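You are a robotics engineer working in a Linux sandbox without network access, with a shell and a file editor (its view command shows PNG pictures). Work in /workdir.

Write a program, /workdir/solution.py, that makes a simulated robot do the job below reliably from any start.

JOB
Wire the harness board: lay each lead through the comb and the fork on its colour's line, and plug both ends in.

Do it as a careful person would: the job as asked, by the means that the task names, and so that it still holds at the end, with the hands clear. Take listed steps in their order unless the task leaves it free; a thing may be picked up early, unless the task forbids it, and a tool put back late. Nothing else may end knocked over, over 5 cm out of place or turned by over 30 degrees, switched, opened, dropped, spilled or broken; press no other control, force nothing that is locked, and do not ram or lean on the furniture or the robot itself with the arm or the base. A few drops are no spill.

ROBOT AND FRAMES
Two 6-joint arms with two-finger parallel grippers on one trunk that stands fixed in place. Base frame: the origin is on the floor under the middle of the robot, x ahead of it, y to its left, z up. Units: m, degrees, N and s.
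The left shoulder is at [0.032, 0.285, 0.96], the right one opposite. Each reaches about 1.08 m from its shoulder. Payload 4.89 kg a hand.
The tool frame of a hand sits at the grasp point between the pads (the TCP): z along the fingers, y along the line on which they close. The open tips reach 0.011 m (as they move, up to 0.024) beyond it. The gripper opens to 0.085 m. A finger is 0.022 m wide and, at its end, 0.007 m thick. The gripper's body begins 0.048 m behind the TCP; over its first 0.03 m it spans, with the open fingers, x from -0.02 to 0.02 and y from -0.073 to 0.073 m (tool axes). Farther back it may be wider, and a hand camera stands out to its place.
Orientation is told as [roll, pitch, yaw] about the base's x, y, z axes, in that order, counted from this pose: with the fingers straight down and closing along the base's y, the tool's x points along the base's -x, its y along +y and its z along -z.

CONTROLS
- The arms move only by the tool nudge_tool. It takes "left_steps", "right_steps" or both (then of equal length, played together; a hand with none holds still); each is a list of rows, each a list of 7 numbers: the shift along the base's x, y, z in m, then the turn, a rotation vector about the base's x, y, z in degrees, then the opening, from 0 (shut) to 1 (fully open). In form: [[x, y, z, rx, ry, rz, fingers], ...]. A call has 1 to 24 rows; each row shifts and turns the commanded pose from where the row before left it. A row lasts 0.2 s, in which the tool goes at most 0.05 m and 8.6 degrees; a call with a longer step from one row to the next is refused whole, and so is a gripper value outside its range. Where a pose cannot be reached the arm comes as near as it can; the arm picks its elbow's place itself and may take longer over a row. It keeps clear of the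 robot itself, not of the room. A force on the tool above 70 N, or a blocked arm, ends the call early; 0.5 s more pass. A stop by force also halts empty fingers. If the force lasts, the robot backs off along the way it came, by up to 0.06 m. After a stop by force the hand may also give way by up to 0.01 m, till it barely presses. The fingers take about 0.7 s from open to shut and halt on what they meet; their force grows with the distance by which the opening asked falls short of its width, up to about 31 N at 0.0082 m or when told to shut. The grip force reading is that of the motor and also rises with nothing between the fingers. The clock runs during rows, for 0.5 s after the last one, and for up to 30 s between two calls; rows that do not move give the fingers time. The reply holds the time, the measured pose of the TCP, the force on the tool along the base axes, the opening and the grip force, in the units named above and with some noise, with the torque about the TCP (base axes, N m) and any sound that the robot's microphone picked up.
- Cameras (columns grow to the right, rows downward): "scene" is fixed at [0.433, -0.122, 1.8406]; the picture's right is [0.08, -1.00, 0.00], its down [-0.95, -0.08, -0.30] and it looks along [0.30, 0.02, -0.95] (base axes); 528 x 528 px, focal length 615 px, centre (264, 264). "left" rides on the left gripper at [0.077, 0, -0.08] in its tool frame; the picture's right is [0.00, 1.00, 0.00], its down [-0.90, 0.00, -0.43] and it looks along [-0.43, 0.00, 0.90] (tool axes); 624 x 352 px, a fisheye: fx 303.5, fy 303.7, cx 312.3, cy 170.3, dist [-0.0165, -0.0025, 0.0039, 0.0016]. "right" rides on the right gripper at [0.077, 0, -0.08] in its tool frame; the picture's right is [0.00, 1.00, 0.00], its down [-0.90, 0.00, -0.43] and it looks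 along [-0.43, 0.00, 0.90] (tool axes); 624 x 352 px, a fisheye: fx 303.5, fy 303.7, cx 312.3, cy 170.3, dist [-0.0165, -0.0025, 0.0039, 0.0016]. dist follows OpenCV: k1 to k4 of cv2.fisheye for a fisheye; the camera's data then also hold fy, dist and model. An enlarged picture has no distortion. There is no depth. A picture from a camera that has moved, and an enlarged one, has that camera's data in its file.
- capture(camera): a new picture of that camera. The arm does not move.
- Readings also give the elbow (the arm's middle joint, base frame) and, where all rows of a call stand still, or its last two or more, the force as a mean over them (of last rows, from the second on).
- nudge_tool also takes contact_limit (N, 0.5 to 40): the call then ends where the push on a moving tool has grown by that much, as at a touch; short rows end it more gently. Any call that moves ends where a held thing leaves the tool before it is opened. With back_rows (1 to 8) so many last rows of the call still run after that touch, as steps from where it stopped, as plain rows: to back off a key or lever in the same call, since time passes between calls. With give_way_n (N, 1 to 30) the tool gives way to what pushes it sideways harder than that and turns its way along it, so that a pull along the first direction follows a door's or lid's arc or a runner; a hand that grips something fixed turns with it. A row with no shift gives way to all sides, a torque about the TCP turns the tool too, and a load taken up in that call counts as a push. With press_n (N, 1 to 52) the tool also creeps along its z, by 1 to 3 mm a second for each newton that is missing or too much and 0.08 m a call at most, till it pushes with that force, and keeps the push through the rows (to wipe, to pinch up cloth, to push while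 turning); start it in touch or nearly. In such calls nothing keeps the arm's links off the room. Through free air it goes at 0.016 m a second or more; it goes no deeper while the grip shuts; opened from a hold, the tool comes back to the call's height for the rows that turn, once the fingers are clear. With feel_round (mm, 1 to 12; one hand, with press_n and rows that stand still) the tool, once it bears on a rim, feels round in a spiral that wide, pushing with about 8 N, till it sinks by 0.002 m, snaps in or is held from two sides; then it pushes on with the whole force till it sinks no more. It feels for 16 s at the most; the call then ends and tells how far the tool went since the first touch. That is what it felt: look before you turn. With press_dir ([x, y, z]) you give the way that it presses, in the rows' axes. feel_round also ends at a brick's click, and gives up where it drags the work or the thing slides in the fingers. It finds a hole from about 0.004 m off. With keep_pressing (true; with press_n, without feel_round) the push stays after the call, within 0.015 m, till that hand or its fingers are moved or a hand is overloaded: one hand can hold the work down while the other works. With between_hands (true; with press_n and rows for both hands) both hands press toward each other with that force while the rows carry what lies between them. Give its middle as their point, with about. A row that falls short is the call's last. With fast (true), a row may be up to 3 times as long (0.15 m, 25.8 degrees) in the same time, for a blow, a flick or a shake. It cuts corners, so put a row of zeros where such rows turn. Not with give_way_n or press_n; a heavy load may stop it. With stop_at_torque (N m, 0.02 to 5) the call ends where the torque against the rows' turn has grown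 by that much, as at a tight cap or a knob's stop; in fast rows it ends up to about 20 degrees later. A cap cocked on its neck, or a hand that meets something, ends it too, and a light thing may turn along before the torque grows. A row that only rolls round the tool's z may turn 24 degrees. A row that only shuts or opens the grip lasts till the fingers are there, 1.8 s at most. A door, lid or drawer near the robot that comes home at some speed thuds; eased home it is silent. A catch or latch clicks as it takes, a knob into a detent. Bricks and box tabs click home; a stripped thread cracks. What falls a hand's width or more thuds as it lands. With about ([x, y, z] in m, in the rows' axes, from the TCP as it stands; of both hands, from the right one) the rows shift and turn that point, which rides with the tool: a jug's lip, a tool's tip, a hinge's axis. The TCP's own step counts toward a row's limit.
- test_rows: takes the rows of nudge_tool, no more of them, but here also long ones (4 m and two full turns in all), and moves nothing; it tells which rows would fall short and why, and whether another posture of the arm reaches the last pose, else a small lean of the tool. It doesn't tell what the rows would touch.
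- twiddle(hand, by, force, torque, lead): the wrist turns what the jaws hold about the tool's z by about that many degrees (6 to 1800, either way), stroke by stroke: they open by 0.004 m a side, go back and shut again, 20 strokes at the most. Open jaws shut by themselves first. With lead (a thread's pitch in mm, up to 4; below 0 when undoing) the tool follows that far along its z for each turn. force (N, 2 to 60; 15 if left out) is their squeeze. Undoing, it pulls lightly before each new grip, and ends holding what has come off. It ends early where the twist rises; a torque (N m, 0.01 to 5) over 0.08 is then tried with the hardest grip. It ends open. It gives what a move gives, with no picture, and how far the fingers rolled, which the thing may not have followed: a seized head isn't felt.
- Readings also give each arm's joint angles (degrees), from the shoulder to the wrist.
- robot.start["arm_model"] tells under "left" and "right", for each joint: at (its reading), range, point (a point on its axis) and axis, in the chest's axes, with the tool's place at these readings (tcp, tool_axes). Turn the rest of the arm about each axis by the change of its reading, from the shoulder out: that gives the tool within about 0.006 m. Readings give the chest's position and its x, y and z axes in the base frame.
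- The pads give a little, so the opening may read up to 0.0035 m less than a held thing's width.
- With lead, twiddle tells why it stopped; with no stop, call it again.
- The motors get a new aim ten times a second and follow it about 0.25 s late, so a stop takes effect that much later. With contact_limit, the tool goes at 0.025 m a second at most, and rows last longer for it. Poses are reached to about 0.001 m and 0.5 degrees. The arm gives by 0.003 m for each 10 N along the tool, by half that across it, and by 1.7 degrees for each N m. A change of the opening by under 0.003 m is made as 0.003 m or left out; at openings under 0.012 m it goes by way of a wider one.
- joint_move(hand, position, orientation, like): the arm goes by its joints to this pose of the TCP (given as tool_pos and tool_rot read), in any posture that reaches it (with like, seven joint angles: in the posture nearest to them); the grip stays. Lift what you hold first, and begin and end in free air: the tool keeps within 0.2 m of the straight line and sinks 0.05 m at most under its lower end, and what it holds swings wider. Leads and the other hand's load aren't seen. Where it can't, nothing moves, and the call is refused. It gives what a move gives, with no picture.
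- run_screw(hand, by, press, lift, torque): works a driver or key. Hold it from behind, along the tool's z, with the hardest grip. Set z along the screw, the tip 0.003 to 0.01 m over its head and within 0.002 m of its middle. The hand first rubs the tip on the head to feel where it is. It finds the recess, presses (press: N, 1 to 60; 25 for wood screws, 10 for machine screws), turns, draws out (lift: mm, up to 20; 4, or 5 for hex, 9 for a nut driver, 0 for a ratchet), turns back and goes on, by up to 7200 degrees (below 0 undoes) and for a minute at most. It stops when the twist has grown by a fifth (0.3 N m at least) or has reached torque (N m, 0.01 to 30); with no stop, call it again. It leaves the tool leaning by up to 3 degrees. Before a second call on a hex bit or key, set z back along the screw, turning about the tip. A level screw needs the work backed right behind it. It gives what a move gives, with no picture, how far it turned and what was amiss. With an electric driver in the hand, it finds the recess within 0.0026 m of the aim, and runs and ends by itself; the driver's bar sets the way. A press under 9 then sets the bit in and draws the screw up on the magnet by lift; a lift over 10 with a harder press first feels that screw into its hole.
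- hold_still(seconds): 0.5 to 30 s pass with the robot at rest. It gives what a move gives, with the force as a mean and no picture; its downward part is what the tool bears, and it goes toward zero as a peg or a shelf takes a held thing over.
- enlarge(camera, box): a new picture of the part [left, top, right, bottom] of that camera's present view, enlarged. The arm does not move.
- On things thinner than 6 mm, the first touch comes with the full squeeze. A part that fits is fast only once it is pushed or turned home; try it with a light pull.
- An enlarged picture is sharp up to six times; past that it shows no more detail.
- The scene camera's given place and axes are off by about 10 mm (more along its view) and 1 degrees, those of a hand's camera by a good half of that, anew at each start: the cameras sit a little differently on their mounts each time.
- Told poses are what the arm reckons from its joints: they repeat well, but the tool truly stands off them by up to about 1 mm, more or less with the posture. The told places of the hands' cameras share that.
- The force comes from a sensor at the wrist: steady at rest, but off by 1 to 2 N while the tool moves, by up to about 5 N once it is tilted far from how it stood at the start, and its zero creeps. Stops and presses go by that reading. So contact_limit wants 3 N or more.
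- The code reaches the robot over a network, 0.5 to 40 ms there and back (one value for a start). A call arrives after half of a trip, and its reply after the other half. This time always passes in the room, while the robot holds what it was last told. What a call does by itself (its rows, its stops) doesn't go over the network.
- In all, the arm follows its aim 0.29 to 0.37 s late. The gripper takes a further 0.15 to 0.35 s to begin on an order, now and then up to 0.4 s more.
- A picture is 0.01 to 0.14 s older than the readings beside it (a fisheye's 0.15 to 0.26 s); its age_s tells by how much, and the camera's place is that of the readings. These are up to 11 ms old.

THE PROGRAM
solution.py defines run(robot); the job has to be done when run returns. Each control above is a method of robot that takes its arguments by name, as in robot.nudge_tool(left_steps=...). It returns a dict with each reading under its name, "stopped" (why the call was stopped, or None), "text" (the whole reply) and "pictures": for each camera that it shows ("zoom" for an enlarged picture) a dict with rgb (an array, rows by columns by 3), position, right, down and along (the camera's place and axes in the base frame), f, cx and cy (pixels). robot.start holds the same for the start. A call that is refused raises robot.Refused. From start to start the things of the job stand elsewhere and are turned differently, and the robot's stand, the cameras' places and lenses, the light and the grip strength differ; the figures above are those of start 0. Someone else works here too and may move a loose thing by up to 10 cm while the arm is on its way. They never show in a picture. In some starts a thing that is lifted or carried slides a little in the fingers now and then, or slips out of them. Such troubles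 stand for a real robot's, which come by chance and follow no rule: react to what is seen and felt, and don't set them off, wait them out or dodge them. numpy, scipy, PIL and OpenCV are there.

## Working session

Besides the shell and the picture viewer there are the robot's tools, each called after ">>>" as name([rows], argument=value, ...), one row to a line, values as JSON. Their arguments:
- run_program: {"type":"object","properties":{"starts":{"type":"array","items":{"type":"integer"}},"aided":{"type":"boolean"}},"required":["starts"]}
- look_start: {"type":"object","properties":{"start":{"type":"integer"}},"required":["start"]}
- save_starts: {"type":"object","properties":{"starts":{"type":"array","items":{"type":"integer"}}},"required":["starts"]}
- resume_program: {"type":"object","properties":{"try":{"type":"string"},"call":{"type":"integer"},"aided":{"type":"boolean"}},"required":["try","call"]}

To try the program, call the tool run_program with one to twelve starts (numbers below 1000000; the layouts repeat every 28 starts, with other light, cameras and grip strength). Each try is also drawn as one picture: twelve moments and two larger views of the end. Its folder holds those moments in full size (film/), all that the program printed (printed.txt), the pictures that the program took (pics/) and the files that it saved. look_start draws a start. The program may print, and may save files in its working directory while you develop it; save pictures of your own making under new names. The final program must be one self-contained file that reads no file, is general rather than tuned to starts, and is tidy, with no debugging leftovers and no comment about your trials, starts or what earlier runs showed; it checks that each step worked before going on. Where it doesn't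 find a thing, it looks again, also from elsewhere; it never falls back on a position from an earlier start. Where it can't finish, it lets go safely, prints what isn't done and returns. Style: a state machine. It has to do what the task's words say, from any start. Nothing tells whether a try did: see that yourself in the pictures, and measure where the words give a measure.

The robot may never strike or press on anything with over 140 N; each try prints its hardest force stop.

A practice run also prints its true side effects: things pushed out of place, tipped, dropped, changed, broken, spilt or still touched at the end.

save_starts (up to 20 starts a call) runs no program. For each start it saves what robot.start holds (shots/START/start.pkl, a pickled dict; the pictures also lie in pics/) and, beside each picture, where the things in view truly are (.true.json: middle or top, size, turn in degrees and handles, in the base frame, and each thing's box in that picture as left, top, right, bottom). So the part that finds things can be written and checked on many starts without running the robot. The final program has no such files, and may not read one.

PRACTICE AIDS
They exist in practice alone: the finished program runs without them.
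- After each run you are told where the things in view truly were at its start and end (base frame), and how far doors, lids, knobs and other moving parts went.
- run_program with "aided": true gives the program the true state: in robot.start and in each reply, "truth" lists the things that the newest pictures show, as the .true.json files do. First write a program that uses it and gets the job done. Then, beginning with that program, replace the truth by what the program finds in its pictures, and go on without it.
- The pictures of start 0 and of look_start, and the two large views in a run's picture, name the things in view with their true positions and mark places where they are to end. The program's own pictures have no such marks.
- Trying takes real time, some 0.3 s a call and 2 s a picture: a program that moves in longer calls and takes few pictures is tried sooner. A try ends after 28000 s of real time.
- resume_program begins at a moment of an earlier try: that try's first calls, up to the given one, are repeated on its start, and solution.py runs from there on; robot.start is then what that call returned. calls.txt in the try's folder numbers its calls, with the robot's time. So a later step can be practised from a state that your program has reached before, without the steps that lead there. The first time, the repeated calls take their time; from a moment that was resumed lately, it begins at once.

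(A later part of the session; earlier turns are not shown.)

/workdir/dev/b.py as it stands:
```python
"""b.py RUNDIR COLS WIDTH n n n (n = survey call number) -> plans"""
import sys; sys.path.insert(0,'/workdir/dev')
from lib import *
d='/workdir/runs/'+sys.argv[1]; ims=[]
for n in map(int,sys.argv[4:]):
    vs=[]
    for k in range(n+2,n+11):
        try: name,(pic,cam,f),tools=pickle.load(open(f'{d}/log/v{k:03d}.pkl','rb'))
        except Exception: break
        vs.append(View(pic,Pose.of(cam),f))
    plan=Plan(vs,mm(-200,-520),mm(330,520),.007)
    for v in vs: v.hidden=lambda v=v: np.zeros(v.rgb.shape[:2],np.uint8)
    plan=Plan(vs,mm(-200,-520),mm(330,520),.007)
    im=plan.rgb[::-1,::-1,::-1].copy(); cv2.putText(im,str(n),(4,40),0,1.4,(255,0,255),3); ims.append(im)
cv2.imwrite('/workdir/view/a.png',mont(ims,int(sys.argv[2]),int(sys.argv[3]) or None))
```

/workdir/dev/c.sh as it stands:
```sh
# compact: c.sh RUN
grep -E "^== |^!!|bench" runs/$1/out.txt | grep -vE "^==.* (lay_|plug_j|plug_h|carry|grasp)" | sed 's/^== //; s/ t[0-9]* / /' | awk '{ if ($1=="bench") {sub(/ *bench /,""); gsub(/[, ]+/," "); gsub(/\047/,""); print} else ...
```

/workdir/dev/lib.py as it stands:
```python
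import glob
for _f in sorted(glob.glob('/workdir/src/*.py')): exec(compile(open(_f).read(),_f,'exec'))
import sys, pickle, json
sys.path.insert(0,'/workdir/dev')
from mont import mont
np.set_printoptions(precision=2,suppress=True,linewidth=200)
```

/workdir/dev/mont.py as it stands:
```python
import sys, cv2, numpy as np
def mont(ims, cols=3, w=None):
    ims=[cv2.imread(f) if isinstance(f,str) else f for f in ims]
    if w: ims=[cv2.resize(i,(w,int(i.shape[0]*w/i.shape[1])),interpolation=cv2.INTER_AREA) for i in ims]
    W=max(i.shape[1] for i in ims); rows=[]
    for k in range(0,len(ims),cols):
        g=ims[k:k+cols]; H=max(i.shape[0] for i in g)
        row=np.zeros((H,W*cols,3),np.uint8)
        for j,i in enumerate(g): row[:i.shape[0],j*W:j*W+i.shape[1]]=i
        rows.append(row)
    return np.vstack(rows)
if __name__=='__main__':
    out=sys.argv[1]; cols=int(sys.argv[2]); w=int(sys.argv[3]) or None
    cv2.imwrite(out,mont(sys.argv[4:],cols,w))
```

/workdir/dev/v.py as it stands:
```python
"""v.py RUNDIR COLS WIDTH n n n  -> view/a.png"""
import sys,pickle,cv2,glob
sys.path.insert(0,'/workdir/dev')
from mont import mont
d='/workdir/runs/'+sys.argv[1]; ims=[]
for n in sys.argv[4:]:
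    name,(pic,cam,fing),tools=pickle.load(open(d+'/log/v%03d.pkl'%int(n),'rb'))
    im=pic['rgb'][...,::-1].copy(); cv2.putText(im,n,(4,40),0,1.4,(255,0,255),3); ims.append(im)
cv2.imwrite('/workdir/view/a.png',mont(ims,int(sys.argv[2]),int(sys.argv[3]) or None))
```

View /workdir/view/a.png

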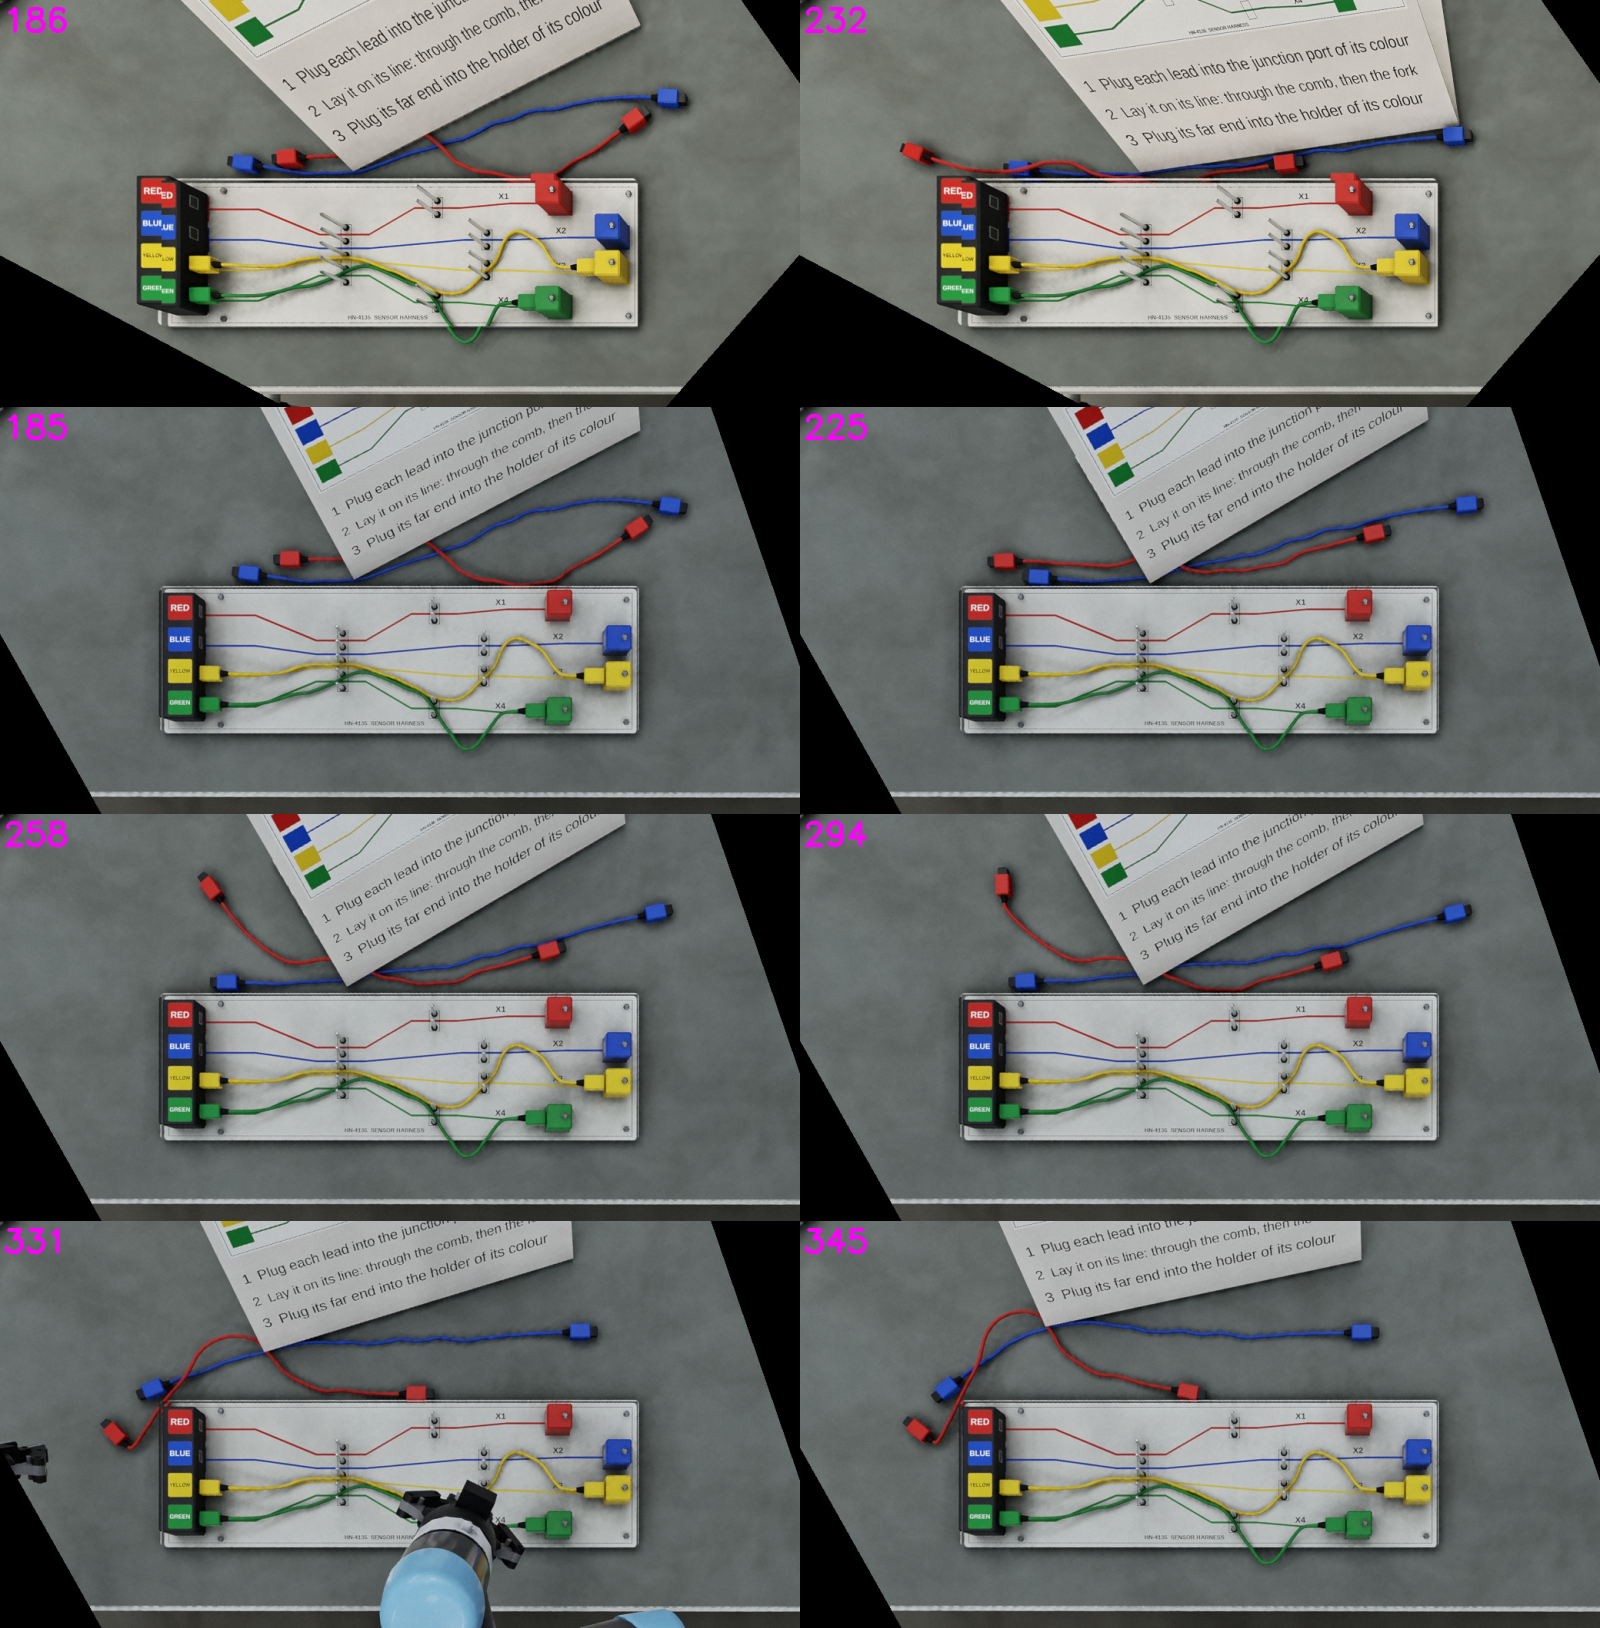

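```bash
cd /workdir; awk '/== n237.*draw_out/,/== n355/' runs/049_start31/out.txt | grep -v bench | cut -c1-170 | sed 's/  */ /g' | head -110
```

```text
== n237 t343 draw_out red
 mv n238 l [123.6 252.9 39.3] err [-0. -0.3 0.5] F [-0.5 1. -0.6] gap 32.0
 n239 stopped in row 7 (left hand): the force on the tool changed by as much as was asked; the c | None
 mv n239 l [125.5 253.7 24.1] err [-0.3 0.9 3.2] F [-0.3 1.2 0.8] gap 32.0
 mv n240 l [125.3 253.5 25. ] err [-0.2 -0.2 0.9] F [-0.6 0.9 1.5] gap 26.1
 mv n241 r [93.4 56.2 99.4] err [0.5 0.4 0.8] F [ 0.1 0.9 -0.6] gap 85.1
 mv n242 r [131. 49.3 41.5] err [-1.5 0.2 0.2] F [ 0.7 0.8 -0.6] gap 85.1
 mv n243 l [125.7 252.7 29.7] err [ 0.1 -0.2 -1.2] F [-0.9 0.8 -0.9] gap 26.1
 mv n244 l [120.7 261.9 34.1] err [-0.1 -1. 0.4] F [-0.1 -0.7 -0.3] gap 26.1
 mv n245 l [115.8 270.2 35.9] err [-0.2 -2.7 -0.6] F [-0.4 -6.4 -1.4] gap 26.1
 mv n246 l [111.3 278.1 39.2] err [ 0.1 -4.8 -0.1] F [ 0.8 -10.5 -1.8] gap 26.1
 mv n247 l [106.4 286.9 42.4] err [-0. -6. 0.3] F [ 0.7 -11.6 -1.5] gap 26.1
 mv n248 l [102. 297.7 45.3] err [ 0.4 -5.2 0.4] F [ 1. -10.8 -1.7] gap 26.1
 mv n249 l [101.5 308.6 45.3] err [-0.1 -4.3 0.4] F [ 1.3 -9.6 -1.5] gap 26.1
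 mv n250 l [101.5 316.6 44.8] err [-0.1 -6.3 -0.1] F [ 1.8 -13.8 -1.7] gap 26.1
 mv n251 l [102. 323.7 44.7] err [ 0.4 -9.2 -0.2] F [ 3. -20.6 -2.2] gap 26.1
 mv n252 l [102.2 331. 44.8] err [ 0.6 -11.9 -0.1] F [ 3.6 -26.4 -2.7] gap 26.1
 n253 stopped in row 6 (left hand): the held thing left the tool; the commanded pose is now the | None
 mv n253 l [102. 352.4 45.8] err [ 0.4 -0.5 0.9] F [-0.4 0.9 -0.3] gap 0.0
 mv n254 l [125.1 351.5 30.7] err [-0.5 0. -0.2] F [-1. 0.5 -0.1] gap 0.0
 mv n255 l [125.9 351.2 22.7] err [ 0.3 -0.3 -0.2] F [-0.4 0.5 -0.3] gap 0.0
 mv n256 l [125.9 351. 22.5] err [-0. -0.2 -0.2] F [-0.3 0.8 -0.2] gap 34.0
 mv n257 l [122.5 352.4 85.1] err [-0.4 0.7 0.1] F [-0.6 1.3 -0.1] gap 34.0
 mv n258 r [ 92.4 67.8 141. ] err [-0.1 -0.1 0.6] F [ 0.6 0.9 -0.4] gap 85.1
!! red: the cord has not come out of the chart's foot
== n258 t391 recover red
== n258 t391 survey red
 mv n259 l [-448.1 549.6 298.7] err [ 0.1 -0.4 0.1] F [-0.1 -0.1 -0.2] gap 24.8 r [-448.4 -449.7 298.6] err [0.1 0.3 0. ] F [-0.2 -0.2 0.8] gap 25.1
== n268 t395 look red
 mv n269 l [203.3 251.7 75. ] err [ 1. -0.8 1.2] F [-0.4 0.7 -1. ] gap 24.8
 best_plug_fit n270 [231.8 244.1 -2.8 -4.1 -7.2 -54.2] share 0.99
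== n270 t402 unsnag red
== n270 t402 draw_out red
 mv n271 l [214.6 267.5 32.5] err [-0.3 -0.4 0.6] F [-0.3 0.9 -0.9] gap 32.0
 mv n272 l [221.2 260.1 18.2] err [0.3 0.6 1. ] F [-0.6 1.7 0.2] gap 32.0
 mv n273 l [221.4 260.4 18.2] err [0.2 0.3 0. ] F [-0.8 1.8 1.1] gap 26.1
 mv n274 r [96.5 58. 98.6] err [-0.8 -1.2 -0. ] F [0.7 0.6 0.1] gap 85.1
 mv n275 r [138.1 52.9 41.6] err [1.2 0.3 0.3] F [ 1.1 1.2 -0.1] gap 85.1
 mv n276 l [220. 260. 26.2] err [-0.2 -0.4 -0.6] F [-1. 0.9 -1.5] gap 26.1
 mv n277 l [198.4 270.4 29.4] err [ 0.3 -0. -0.2] F [-0.2 0.3 -1.6] gap 26.1
 mv n278 l [175.8 280.7 31.8] err [-0.1 0.3 -0.6] F [-0.2 -0.1 -1.9] gap 26.1
 mv n279 l [153.4 290.7 34.9] err [-0.3 0.3 -0.3] F [-0.2 -0.4 -1.6] gap 26.1
 mv n280 l [130.9 300.1 37. ] err [-0.7 -0.3 -1. ] F [-0.1 -1.9 -1.8] gap 26.1
 mv n281 l [107.8 307.9 39.5] err [-1.6 -2.5 -1.3] F [-0.1 -7.1 -2.8] gap 26.1
 mv n282 l [108. 316.5 39.4] err [-1.4 -3.9 -1.4] F [-0.1 -8.4 -2.6] gap 26.1
 mv n283 l [107.7 326.1 39.2] err [-1.7 -4.3 -1.6] F [ 0.1 -10.1 -2.6] gap 26.1
 mv n284 l [108. 336.4 39.3] err [-1.4 -4. -1.5] F [ 0.3 -9.1 -2.6] gap 26.1
 mv n285 l [107.9 344.7 38.9] err [-1.5 -5.7 -1.9] F [ 0.5 -13. -3.6] gap 26.1
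 n286 stopped in row 6 (left hand): the held thing left the tool; the commanded pose is now the | None
 mv n286 l [108.4 361.1 40.4] err [-1. 0.7 -0.4] F [-0.5 1.1 -1.5] gap 0.0
 mv n287 l [220.7 360.3 26.6] err [ 0.5 -0.2 -0.2] F [-0.8 0.7 -1.5] gap 0.0
 mv n288 l [220.6 360.7 18.8] err [0.4 0.2 0. ] F [-0.6 0.9 -1.1] gap 0.0
 mv n289 l [220.6 360.6 18.7] err [-0. -0.1 -0.1] F [-0.6 1. -1.1] gap 34.0
 mv n290 l [212.1 372.5 84.6] err [-0.3 0.2 -0.4] F [-0.2 0.7 -1.6] gap 34.0
 mv n291 r [ 99.7 71.9 140. ] err [ 0.7 -0.1 0.3] F [ 0.5 0.3 -0.8] gap 85.1
!! red: the cord has not come out of the chart's foot
== n291 t458 recover red
 mv n292 l [207.9 377.8 94.4] err [-0.3 -0.4 -0.4] F [-0.3 0.6 -1.2] gap 34.0
 mv n293 l [207.9 377.9 94.6] err [0. 0.1 0.2] F [ 0.2 0.9 -1.1] gap 34.0
 mv n294 l [199.6 390.5 115. ] err [-0.1 0.9 -0.1] F [ 0.1 0.7 -1.9] gap 34.0
== n294 t461 survey red
 mv n295 l [-447.9 549.8 298.7] err [ 0.3 -0.2 0.1] F [0.2 0.5 0.3] gap 24.8 r [-448.4 -449.5 298.3] err [ 0.1 0.5 -0.3] F [0.1 0.2 0.2] gap 25.1
== n304 t465 look red
 mv n305 l [206.5 262.3 74.4] err [0.4 0.6 0.6] F [-0.2 0.8 -1.4] gap 24.8
 best_plug_fit n306 [234.6 255.4 -2.7 -0.7 0.7 -87.4] share 0.90
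== n306 t472 unsnag red
== n306 t472 draw_out red
 mv n307 l [216.6 254.6 31.7] err [ 0.2 -0. 0.1] F [ 0.2 0.7 -1.1] gap 24.8
 mv n308 l [224.9 255.2 15.5] err [ 0.1 0.2 -0.2] F [-0.4 0.7 -0.4] gap 24.8
 mv n309 l [224.9 255.2 15.8] err [-0. -0. 0.3] F [-0.3 0.2 -0.6] gap 18.2
 mv n310 r [99.9 65.6 98.6] err [-0.2 1.2 -0. ] F [ 1.5 0.8 -0.4] gap 85.1
 mv n311 r [140.9 57.8 40.8] err [ 1.3 0.4 -0.5] F [ 0.6 1. -0.3] gap 85.1
 mv n312 l [223.8 255.3 25.3] err [-0.1 0.3 -0.2] F [ 0.2 1.2 -1.6] gap 18.2
 mv n313 l [205.1 264.8 28.3] err [ 0.1 -0.2 0. ] F [ 0.3 0.5 -1.5] gap 18.2
 mv n314 l [185.6 273.5 31.4] err [-0.4 -1.4 0.3] F [ 0.1 0.3 -1.3] gap 18.2
 mv n315 l [166.1 283.2 34.8] err [-1. -1.7 0.9] F [ 0.2 -2.6 -1.5] gap 18.2
 mv n316 l [147.4 290.2 38.2] err [-0.8 -4.7 1.5] F [ 0.4 -7.5 -2.1] gap 18.2
 mv n317 l [128.2 299.1 41.1] err [-1.1 -5.8 1.6] F [ 1. -10.1 -2.6] gap 18.2
 mv n318 l [127.9 309.6 41.1] err [-1.4 -5.3 1.6] F [ 0.9 -8. -2.3] gap 18.2
 mv n319 l [128.1 320.6 40.5] err [-1.2 -4.3 1. ] F [ 1.3 -7.5 -2.1] gap 18.2
 mv n320 l [127.8 328.4 40.8] err [-1.5 -6.5 1.3] F [ 1.9 -11.1 -2.3] gap 18.2
 mv n321 l [127.8 335.6 40.7] err [-1.5 -9.3 1.2] F [ 2.2 -16.3 -3. ] gap 18.2
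 mv n322 l [127.8 343.6 39.8] err [ -1.5 -11.3 0.3] F [ 3. -21.3 -3. ] gap 18.2
 mv n324 l [221.7 313.5 26.7] err [-2.2 -2.9 1.2] F [-0.7 -2.6 -1.5] gap 18.2
 mv n325 l [224.5 317. 18.7] err [0.6 0.6 1.2] F [-1.2 -1.8 -1.4] gap 18.2
 mv n326 l [224.5 317.4 19.4] err [0. 0.4 0.7] F [-0. -0.3 1.4] gap 27.1
 mv n327 l [212.6 317. 83.5] err [ 0. -0.3 -1.5] F [-0.6 -0.9 -2.1] gap 29.0
 mv n328 r [102.3 77. 139.2] err [-0.1 -0.1 0.5] F [ 0.7 1.3 -0.8] gap 85.1
!! red: the cord has not come out of the chart's foot
== n328 t527 recover red
 mv n329 l [206.8 317. 93.5] err [-0.2 0. -0.6] F [-0.4 0.1 -1.7] gap 26.4
 mv n330 l [206.9 316.9 94.1] err [ 0.1 -0.1 0.6] F [-0.2 0.2 -1.7] gap 26.4
 mv n331 l [195. 317.1 116.2] err [0. 0.5 0.1] F [-0.3 0.1 -1.9] gap 26.4
== n331 t530 survey red
 n332 stopped in row 6 (left hand): the held thing left the tool; the commanded pose is now the | None
 mv n332 l [-14.7 392.6 175.5] err [ 433.6 -157.4 -123.1] F [ 0. 0.4 -0.5] gap 24.1 r [-77.6 -94.8 191.6] err [ 370.9 355.2 -107. ] F [0.8 1. 0.3] gap 24.8
== n341 t531 slide_chart 
 mv n342 l [135.8 161.2 79.5] err [ 0.4 -0.1 -0.3] F [ 0.2 0.5 -1.7] gap 85.1
 mv n343 l [183.7 149.2 28.7] err [ 0.1 -1.2 -1.6] F [ 0.1 1.1 -1.6] gap 85.1
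 mv n344 l [235. 179.9 30.8] err [0.4 0.4 0.5] F [-1.5 -0.4 -0.5] gap 85.1
 mv n345 l [196.4 215. 121.3] err [ 0.2 0.1 -0.4] F [ 0.2 0.6 -2.3] gap 85.1
== n345 t549 survey 
 mv n346 l [-447.8 549.5 298. ] err [ 0.4 -0.5 -0.6] F [0.3 0.6 0. ] gap 25.1 r [-448.3 -449.9 298.5] err [ 0.2 0.1 -0.1] F [0.1 0.5 0. ] gap 24.8
== n355 t553 look red
```

```bash
cd /workdir; cat src/c_rig.py
```

```text
# --------------------------------------------------------------------------
# The robot, addressed in the board frame
# --------------------------------------------------------------------------

HANDS = ("left", "right")
SIDE = {"left": 1, "right": -1}
OTHER = {"left": "right", "right": "left"}
FINGERS_DOWN = np.diag([-1.0, 1.0, -1.0])
CAMERA_MOUNT = Pose((0.077, 0.0, -0.08))
CAMERA_LOOK = unit(np.array([-0.43, 0.0, 0.90]))
FINGER_SECTIONS = np.array([(0, 11, 7), (4.5, 7.5, 13.5), (10, 11, 7), (16, 7.5, 13.5), (23, 11, 7), (32, 15, 14),
                            (38, 15, 30), (50, 15, 39), (62, 18, 48), (78, 20, 58)]) * MM
CAMERA_SECTIONS = np.array([(96, 60, 78), (107, 60, 92), (135, 72, 105)]) * MM
FOREARM_RADIUS = 66 * MM
MAX_YAW = 135.0
ROW_SHIFT, ROW_TURN, ROWS_PER_CALL = 0.046, 8.0, 24


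class Trouble(Exception):
    """A step did not work out."""


def attitude(yaw, lean=(0.0, 0.0, 0.0)):
    """Tool axes: fingers down, turned by yaw, then leaned by a level rotation vector."""
    return turn(lean) @ turn(yaw * EZ) @ FINGERS_DOWN


def yaw_and_lean(R):
    axis = np.cross(-EZ, R[:, 2])
    lean = unit(axis) * math.degrees(math.atan2(length(axis), -R[2, 2]))
    return bearing((turn(-lean) @ R @ FINGERS_DOWN)[:, 0]), lean


def between(a, b, share):
    """A tool pose part way from a to b; the wrist never turns through its back."""
    (yaw_a, lean_a), (yaw_b, lean_b) = yaw_and_lean(a.R), yaw_and_lean(b.R)
    return Pose(a.p + share * (b.p - a.p),
                attitude(yaw_a + share * (yaw_b - yaw_a), lean_a + share * (lean_b - lean_a)))


def looking_at(point, distance, R):
    """The tool pose with these axes whose camera has the point in its middle."""
    return Pose(point - R @ (CAMERA_MOUNT.p + distance * CAMERA_LOOK), R)


def outline(rise, xs, ys):
    """Points round a section of the hand, at a height over the fingertips (tool frame)."""
    middle = np.array([np.mean(xs), np.mean(ys), FINGERTIP - MM - rise])
    spacing = min(6 * MM, 2.5 * MM + rise / 12)
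    return along_polyline(rectangle(middle, np.ptp(xs) / 2 * EX, np.ptp(ys) / 2 * EY), spacing)[0]


def finger_points(gap):
    """Points on each of the two fingers at this opening."""
    return [np.vstack([outline(rise, (-half, half), (side * gap / 2, side * (gap / 2 + thickness)))
                       for rise, half, thickness in FINGER_SECTIONS]) for side in (-1, 1)]


@functools.lru_cache(maxsize=32)
def hand_points(gap):
    camera = [outline(rise, (near, far), mm(-17, 17)) for rise, near, far in along_polyline(CAMERA_SECTIONS, 6 * MM)[0]]
    return np.vstack(finger_points(gap) + camera)


class Arm:
    """Link lengths of one arm, taken from the robot's model of it."""

    def __init__(self, model, chest):
        points, axes = np.array(model["point"]), np.array(model["axis"])
        tool_z = np.array(model["tool_axes"])[2]
        wrist = points[6] + tool_z * ((points[5] - points[6]) @ tool_z)
        self.shoulder = chest + points[0]
        self.tool = length(np.array(model["tcp"]) - wrist)
        self.offset = (wrist - points[0]) @ axes[1]
        self.wrist_link = abs((wrist - points[5]) @ axes[5])
        self.span = sum(length(np.cross(points[i] - points[j], axes[1])) for i, j in ((3, 1), (4, 3)))

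    def forearm_end(self, tool):
        """Where the forearm ends when the tool has this pose (base frame)."""
        wrist = tool.p - self.tool * tool.R[:, 2] - self.shoulder
        heading = math.radians(bearing(wrist)) - math.asin(np.clip(self.offset / length(wrist[:2]), -1, 1))
        across = np.array([-math.sin(heading), math.cos(heading), 0.0])
        return self.shoulder + wrist - self.offset * across - self.wrist_link * unit(np.cross(tool.R[:, 2], across))


class Rig:
    """Moves the hands and takes calibrated views."""

    def __init__(self, robot):
        self.robot, self.reading = robot, robot.start
        self.board = Pose()
        self.scene_error = Pose()
        self.mount_error = {hand: Pose() for hand in HANDS}
        self.aim = {hand: self.told(hand) for hand in HANDS}
        self.opening = {hand: 1.0 for hand in HANDS}
        chest = np.array(robot.start["chest position"])
        self.arms = {hand: Arm(robot.start["arm_model"][hand], chest) for hand in HANDS}
        self.lens = dict(robot.start["pictures"])
        self.lens_on_tool = {hand: self.told(hand).inv() @ told_camera(self.lens[hand]) for hand in HANDS}

    def told(self, hand):
        R = Rotation.from_euler("xyz", self.reading[hand + "_tool_rot"], degrees=True).as_matrix()
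        return Pose(self.reading[hand + "_tool_pos"], R @ FINGERS_DOWN)

    def tool(self, hand):
        return self.board.inv() @ self.told(hand)

    def gap(self, hand):
        return self.reading[hand + "_finger_gap"]

    def force(self, hand):
        return np.array(self.reading[hand + "_wrist_force"]) @ self.board.R

    def heard(self, sound):
        return sound in (self.reading.get("heard") or "")

    def slack(self, hand, tool):
        """How much farther the arm could stretch than this pose needs."""
        arm = self.arms[hand]
        return arm.span - length(arm.forearm_end(self.board @ tool) - arm.shoulder)

    def forearm_height(self, hand, tool):
        return self.arms[hand].forearm_end(self.board @ tool)[2] - FOREARM_RADIUS - self.board.p[2]

    def within_reach(self, hand, tool, pivot=None):
        """The pose, leaned about the pivot as little as the arm's length needs."""
        pivot = tool.p if pivot is None else pivot
        outward = unit(level(pivot - self.board.inv()(self.arms[hand].shoulder)))
        for angle in range(0, 56, 2):
            leaned = Pose(pivot, turn(angle * np.cross(outward, EZ))) @ tool.shifted(-pivot)
            if self.slack(hand, leaned) > 12 * MM:
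                return leaned
        raise Trouble(f"a place is out of the {hand} hand's reach")

    def move(self, paths, gaps=None, step=ROW_SHIFT, settle=0, loaded=False, **options):
        """Takes each hand through its list of poses, in step with the other.

        Rows count from where the hand was found after the last move; if that one ended
        loaded, with the arm sprung, they count from where it was told to be.
        Gives the reason why the robot stopped early, or None.
        """
        for hand, gap in (gaps or {}).items():
            self.opening[hand] = min(1.0, gap / FULL_GAP)
        poses = {hand: [self.aim[hand]] for hand in paths}
        for targets in zip(*paths.values()):
            legs = {hand: (poses[hand][-1], self.board @ target) for hand, target in zip(paths, targets)}
            count = max(self._row_count(a, b, step) for a, b in legs.values())
            for hand, (a, b) in legs.items():
                poses[hand] += [between(a, b, (i + 1) / count) for i in range(count)]
        for hand in paths:
            poses[hand] += [poses[hand][-1]] * settle
        for first in range(0, len(next(iter(poses.values()))) - 1, ROWS_PER_CALL):
            stopped = self._play({hand: poses[hand][first:first + ROWS_PER_CALL + 1] for hand in paths}, loaded, options)
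            if stopped:
                return stopped
        return None

    @staticmethod
    def _row_count(a, b, step):
        (yaw_a, lean_a), (yaw_b, lean_b) = yaw_and_lean(a.R), yaw_and_lean(b.R)
        swing = math.hypot(yaw_b - yaw_a, length(lean_b - lean_a)) + 0.3 * length(lean_b - lean_a)
        return max(1, math.ceil(length(b.p - a.p) / step), math.ceil(swing / ROW_TURN))

    def _play(self, poses, loaded, options):
        rows = {hand + "_steps": [[*map(float, b.p - a.p), *map(float, turn_vector(b.R @ a.R.T)), self.opening[hand]]
                                  for a, b in zip(path[:-1], path[1:])] for hand, path in poses.items()}
        self.reading = self.robot.nudge_tool(**rows, **options)
        self.aim = {hand: self.told(hand) for hand in HANDS}
        if self.reading["stopped"]:
            return self.reading["stopped"]
        for hand, path in poses.items():
            if loaded:
                self.aim[hand] = path[-1]
            elif length(self.aim[hand].p - path[-1].p) > 15 * MM:
                return f"the {hand} hand fell short"
        return None

    def go(self, hand, *poses, gap=None, **options):
        return self.move({hand: list(poses)}, None if gap is None else {hand: gap}, **options)

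    def grip(self, hands, gap):
        self.move({hand: [self.tool(hand)] for hand in hands}, {hand: gap for hand in hands})

    def _camera(self, name, told):
        if name == "scene":
            return self.board.inv() @ self.scene_error @ told
        mount = self.told(name) @ CAMERA_MOUNT
        return self.board.inv() @ mount @ self.mount_error[name] @ mount.inv() @ told

    def enlarge(self, name, point, width):
        """A view that shows about this width around the point."""
        lens = self.lens[name]
        told = told_camera(lens) if name == "scene" else self.told(name) @ self.lens_on_tool[name]
        local = self._camera(name, told).inv()(point)
        rows, columns = lens["rgb"].shape[:2]
        half = min(lens["f"] * width / length(local) / 2, rows / 2 if name == "scene" else 0.4 * rows)
        middle = np.clip(project(lens, local), half, np.array([columns, rows]) - half)
        return self.zoom(name, middle, half)

    def zoom(self, name, middle, half):
        """A view of a square of the camera's pixels."""
        box = [int(round(value)) for value in (*(middle - half), *(middle + half))]
        picture = self.robot.enlarge(camera=name, box=box)["pictures"]["zoom"]
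        fingers = None if name == "scene" else [self.tool(name)(finger) for finger in finger_points(self.gap(name))]
        return View(picture, self._camera(name, told_camera(picture)), fingers)
```

```bash
cd /workdir; for s in 33 145 117; do echo "### $s"; bash dev/c.sh 049_start$s 900 | sed 's/ yellow: ([^)]*)//; s/ green: ([^)]*)//' | cut -c1-330 | sed -n 4,17p; done; echo; bash dev/c.sh 049_start115 400 | tail -8 | cut -c1-300; grep -n "70 N\|force on the tool was\|blocked" runs/049_start3/out.txt | head
```

```text
### 33
n123 look red| n167 survey red| {blue: ([[202 275 93] [248 -282 -93]] 0.0)} chart [264.5 18. -13.6] [blue]
n176 look blue| n178 unsnag blue| n185 survey blue| {blue: ([[203 262 90] [140 -285 -117]] 0.0)} chart [225. 1. -20.4] [blue]
n194 look blue| n196 unsnag blue| n196 slide_chart blue| n201 survey blue| {blue: ([[231 331 45] [169 -181 -81]] 0.0)} chart [227.5 98.5 -33. ] [blue]
n210 look blue| n212 unsnag blue| n212 draw_out blue| !! blue: the cord has not come out of the chart's foot| n234 recover blue| n237 survey blue| {blue: ([[273 235 36] [168 -249 -102]] 0.0)} chart [231. 96. -29.4] [blue]
n246 look blue| n248 unsnag blue| n248 draw_out blue| n271 survey blue| {blue: ([[182 180 75] [169 -366 -102]] 0.0)} chart [179. 102. -13.1] []
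n280 slide_chart | n284 survey | {blue: ([[181 179 78] [169 -366 -102]] 0.0)} chart [223. 52. -14.6] []
n293 slide_chart | n297 survey | {blue: ([[181 179 78] [169 -366 -102]] 0.0)} chart [240.5 42. -10.5] []
n306 slide_chart | n310 survey | {blue: ([[181 179 78] [169 -366 -102]] 0.0)} chart [246. 33.5 -11.2] []
n319 look blue| n322 relocate blue| !! blue: a plug lies where it cannot be taken| n322 recover blue| n328 survey blue| {blue: ([[181 179 78] [169 -366 -102]] 0.0)} chart [246. 33.5 -11.2] []
n337 look blue| n339 fetch blue| n355 survey blue| {blue: ([[-127 105 93] [-4 -399 -123]] 0.0)} chart [246. 33. -11.1] []
n364 look blue| n367 relocate blue| !! blue: a plug lies where it cannot be taken| n367 recover blue| n373 survey blue| {blue: ([[-127 105 93] [-4 -398 -123]] 0.0)} chart [246. 33. -11.1] []
n382 look blue| n384 fetch blue| n400 survey blue| {blue: ([[-51 410 60] [-135 -136 -99]] 0.0)} chart [246. 33. -11.1] []
n409 look blue| n412 relocate blue| !! blue: a plug lies where it cannot be taken| n412 recover blue| n418 survey blue| {blue: ([[-51 410 60] [-135 -136 -99]] 0.0)} chart [246. 33. -11.1] []
n427 look blue| n429 fetch blue| n445 survey blue| {blue: ([[-125 104 99] [26 -408 -102]] 0.0)} chart [246. 33. -11.1] []
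### 145
n126 look red| n170 survey red| {blue: ([[201 274 96] [251 -286 -93]] 0.0)} chart [264. 15. -12.8] [blue]
n180 look blue| n182 unsnag blue| n189 survey blue| {blue: ([[203 261 93] [140 -290 -114]] 0.0)} chart [226. 1. -19.7] [blue]
n199 look blue| n201 unsnag blue| n201 slide_chart blue| n206 survey blue| {blue: ([[234 335 42] [178 -173 -78]] 0.0)} chart [226. 105.5 -32.6] [blue]
n216 look blue| n218 unsnag blue| n225 survey blue| {blue: ([[234 335 42] [137 -176 -102]] 0.0)} chart [227. 105. -32.3] [blue]
n235 look blue| n237 unsnag blue| n237 draw_out blue| !! blue: the cord has not come out of the chart's foot| n258 recover blue| n261 survey blue| {blue: ([[204 317 87] [131 -239 -105]] 0.0)} chart [237. 88. -30.6] [blue]
n271 look blue| n273 unsnag blue| n273 draw_out blue| n297 survey blue| {blue: ([[176 186 78] [134 -370 -105]] 0.0)} chart [190. 91.5 -15.9] []
n307 slide_chart | n312 survey | {blue: ([[176 186 78] [134 -370 -105]] 0.0)} chart [232.5 51. -4.6] []
n322 slide_chart | n326 survey | {blue: ([[176 186 78] [134 -370 -105]] 0.0)} chart [237. 33. -5.2] []
n336 slide_chart | n340 survey | {blue: ([[176 186 78] [134 -370 -105]] 0.0)} chart [238. 24.5 -5.2] []
n350 look blue| n353 relocate blue| n360 look blue| n363 relocate blue| !! blue: a plug lies where it cannot be taken| n363 recover blue| n369 survey blue| {blue: ([[135 176 78] [132 -371 -111]] 0.0)} chart [238. 24.5 -5.2] []
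n379 look blue| n381 fetch blue| n397 survey blue| {blue: ([[-54 402 51] [-128 -138 -93]] 0.0)} chart [238. 24.5 -5.2] []
n407 look blue| n410 relocate blue| !! blue: a plug lies where it cannot be taken| n410 recover blue| n416 survey blue| {blue: ([[-54 402 51] [-128 -138 -93]] 0.0)} chart [238. 24.5 -5.2] []
n426 look blue| n428 fetch blue| n444 survey blue| {blue: ([[-136 91 69] [-26 -403 -111]] 0.0)} chart [238. 24.5 -5.2] []
n454 look blue| n457 relocate blue| !! blue: a plug does not stay where it is put| n457 recover blue| n463 survey blue| {blue: ([[-136 91 69] [-26 -403 -111]] 0.0)} chart [238. 24.5 -5.2] []
### 117
n126 look red| n170 survey red| {blue: ([[202 275 96] [250 -285 -93]] 0.0)} chart [266. 17. -13.6] [blue]
n180 look blue| n182 unsnag blue| n189 survey blue| {blue: ([[203 263 93] [154 -292 -111]] 0.0)} chart [229. 1.5 -20.5] [blue]
n199 look blue| n201 unsnag blue| n201 slide_chart blue| n206 survey blue| {blue: ([[230 341 57] [168 -184 -78]] 0.0)} chart [227.5 100.5 -33.3] [blue]
n216 look blue| n218 unsnag blue| n218 draw_out blue| !! blue: the cord has not come out of the chart's foot| n239 recover blue| n242 survey blue| {blue: ([[208 302 75] [175 -235 -90]] 0.0)} chart [231.5 98.5 -30.3] [blue]
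n252 look blue| n254 unsnag blue| n254 draw_out blue| !! blue: the cord has not come out of the chart's foot| n273 recover blue| n273 survey blue| {blue: ([[196 263 72] [181 -273 -99]] 0.0)} chart [228.5 96. -29.1] []
n283 slide_chart | n288 survey | {blue: ([[175 208 81] [175 -322 -135]] 0.0)} chart [262.5 49.5 -16.3] []
n298 slide_chart | n302 survey | {blue: ([[175 208 81] [178 -317 -135]] 0.0)} chart [261. 53.5 -15.9] []
n312 look blue| n315 relocate blue| n322 look blue| n326 relocate blue| n333 look blue| n385 survey blue| {} chart [ 103.5 -117.5 -0.5] []
n395 slide_chart | n400 survey | {} chart [ 104. -118. -0.9] []
n410 slide_chart | n415 survey | {} chart [159.5 130.5 -23.4] []
n425 slide_chart | !! board: something is in the fingers' way| n427 recover | n430 survey | {} chart [173.5 117.5 -24.4] []
n440 slide_chart | n445 survey | {} chart [249.5 25. -2.9] []
n455 slide_chart | n459 survey | {} chart [249.5 23. -2.9] []
n469 inspect | !! All four leads are wired.| 

n242 look red| n246 unsnag red| n246 draw_out red| n276 survey red| {red: ([[118 334 108] [168 -147 -84]] 0.0) blue: ([[124 174 84] [202 -380 -96]] 2.0)} chart [ 192.5 -114.5 21.2] [red blue]
n285 look red| n287 unsnag red| n287 draw_out red| n304 survey red| {red: ([[119 392 105] [152 -93 -87]] 0.0) blue: ([[120 175 90] [201 -379 -96]] 1.3)} chart [ 192. -107. 20.2] [red]
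n313 look red| n315 unsnag red| n315 draw_out red| n332 survey red| {red: ([[119 450 105] [136 -35 -93]] 0.0) blue: ([[120 175 90] [201 -379 -99]] 0.3)} chart [190.5 -98.5 19.1] [red]
n341 look red| n343 unsnag red| n343 draw_out red| n360 survey red| {red: ([[120 509 102] [129 23 -102]] 0.0) blue: ([[112 194 93] [202 -362 -84]] 0.3)} chart [188.5 -88. 17.7] [red]
n369 look red| n371 unsnag red| n371 draw_out red| !! red: the cord has not come out of the chart's foot| n383 recover red| n386 survey red| {red: ([[119 516 102] [129 31 -105]] 0.0) blue: ([[109 199 93] [201 -357 -84]] 0.3)} chart [187.5 -80. 16.8] [red]
n395 look red| n397 unsnag red| n397 slide_chart red| n401 survey red| {red: ([[117 488 105] [116 5 -102]] 0.0) blue: ([[107 175 87] [204 -377 -87]] 0.3)} chart [ 189. -122.5 21.3] [red]
n410 look red| n412 unsnag red| n412 draw_out red| !! red: the cord has not come out of the chart's foot| n426 recover red| n426 survey red| {red: ([[117 514 102] [117 31 -99]] 0.0) blue: ([[107 198 84] [203 -356 -84]] 0.3)} chart [ 189.5 -113.5 19.7] [red blue]
n435 look red| n437 unsnag red| n437 draw_out red| 
395:     n465 stopped in row 1 (left hand): the force on the tool passed its limit at 70 N (the readings | None
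```

```bash
cd /workdir; sed -n 388,400p runs/049_start3/out.txt | cut -c1-200; awk '/== n310/,/== n373/' runs/049_start33/out.txt | grep -v bench | cut -c1-150 | sed 's/  */ /g' | grep -v "^ mv" ; python3 dev/v.py 049_start33 4 400 321 338 366 411; cp view/a.png view/b1.png;  python3 dev/b.py 049_start115 2 800 276 332 ; cp view/a.png view/b2.png; python3 dev/b.py 049_start117 2 800 273 302; python3 -c "
import cv2,numpy as np
a=[cv2.imread('view/%s.png'%n) for n in ('b1','b2','a')];cv2.imwrite('view/a.png',np.vstack(a))"
```

```text
== n459 t705 look red
       mv n460 l [127.8 431.3  79.3] err [-0.4 -0.7 -0.7] F [0.  0.3 0.4] gap 24.8 r [ 99.7 -56.3  80.4] err [ 0.1 -0.2  0.9] F [ 0.6 -0.3  0.4] gap 25.3
     best_plug_fit n461 [126.4 424.1  -1.6  -3.2 -16.5 -19.3] share 1.00
     best_plug_fit n462 [ 105.9  -56.4   -5.     0.2    0.7 -178.7] share 0.97
== n462 t712 relocate red
       mv n463 l [126.8 424.7  44.3] err [0.3 0.4 1.5] F [-0.6 -0.5  0.6] gap 32.0
       mv n464 l [127.  424.3  23.5] err [ 0.5  0.1 -1.3] F [-0.6  0.3  0.5] gap 32.0
     n465 stopped in row 1 (left hand): the force on the tool passed its limit at 70 N (the readings | None
       mv n465 l [126.7 424.4  25.1] err [-0.3  0.1  1.6] F [0.  0.1 1.6] gap 0.0
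!! red: the fingers have missed a plug
== n465 t719 recover red
       mv n466 l [126.1 424.3  36.3] err [-0.6 -0.2 -0.8] F [-0.3  0.3 -0. ] gap 0.0
       mv n467 l [126.1 424.3  36.5] err [-0.   0.   0.2] F [-0.2  0.5  0.2] gap 24.8
== n310 t469 survey 
== n319 t473 look blue
 best_plug_fit n321 [181.1 178.8 -3.2 10. 89.8 -10.3] share 1.00
 best_plug_fit n322 [ 171.3 -370.4 -4.2 -0.9 -3.5 168.5] share 0.91
== n322 t480 relocate blue
!! blue: a plug lies where it cannot be taken
== n322 t480 recover blue
== n328 t488 survey blue
== n337 t492 look blue
 best_plug_fit n339 [ 172.1 -370.6 -3.2 -0.9 -3.6 168.5] share 0.91
== n339 t498 fetch blue
== n342 t507 lay_out blue
 n353 stopped in row 7 (right hand): the force on the tool changed by as much as was asked; the | None
== n355 t569 survey blue
== n364 t573 look blue
 best_plug_fit n366 [-126.7 103.4 -1.4 -13.3 -0.1 3. ] share 0.95
 best_plug_fit n367 [ -3.5 -402.8 -2.9 -108.8 31. 108.5] share 1.00
== n367 t579 relocate blue
!! blue: a plug lies where it cannot be taken
== n367 t579 recover blue
== n373 t586 survey blueTraceback (most recent call last):
  File "/workdir/dev/v.py", line 7, in <module>
    name,(pic,cam,fing),tools=pickle.load(open(d+'/log/v%03d.pkl'%int(n),'rb'))
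                                          ~~~~^^^^^^^^^^^^^^^^^^^^^^^^^^^^^^^^
FileNotFoundError: [Errno 2] No such file or directory: '/workdir/runs/049_start33/log/v338.pkl'
```

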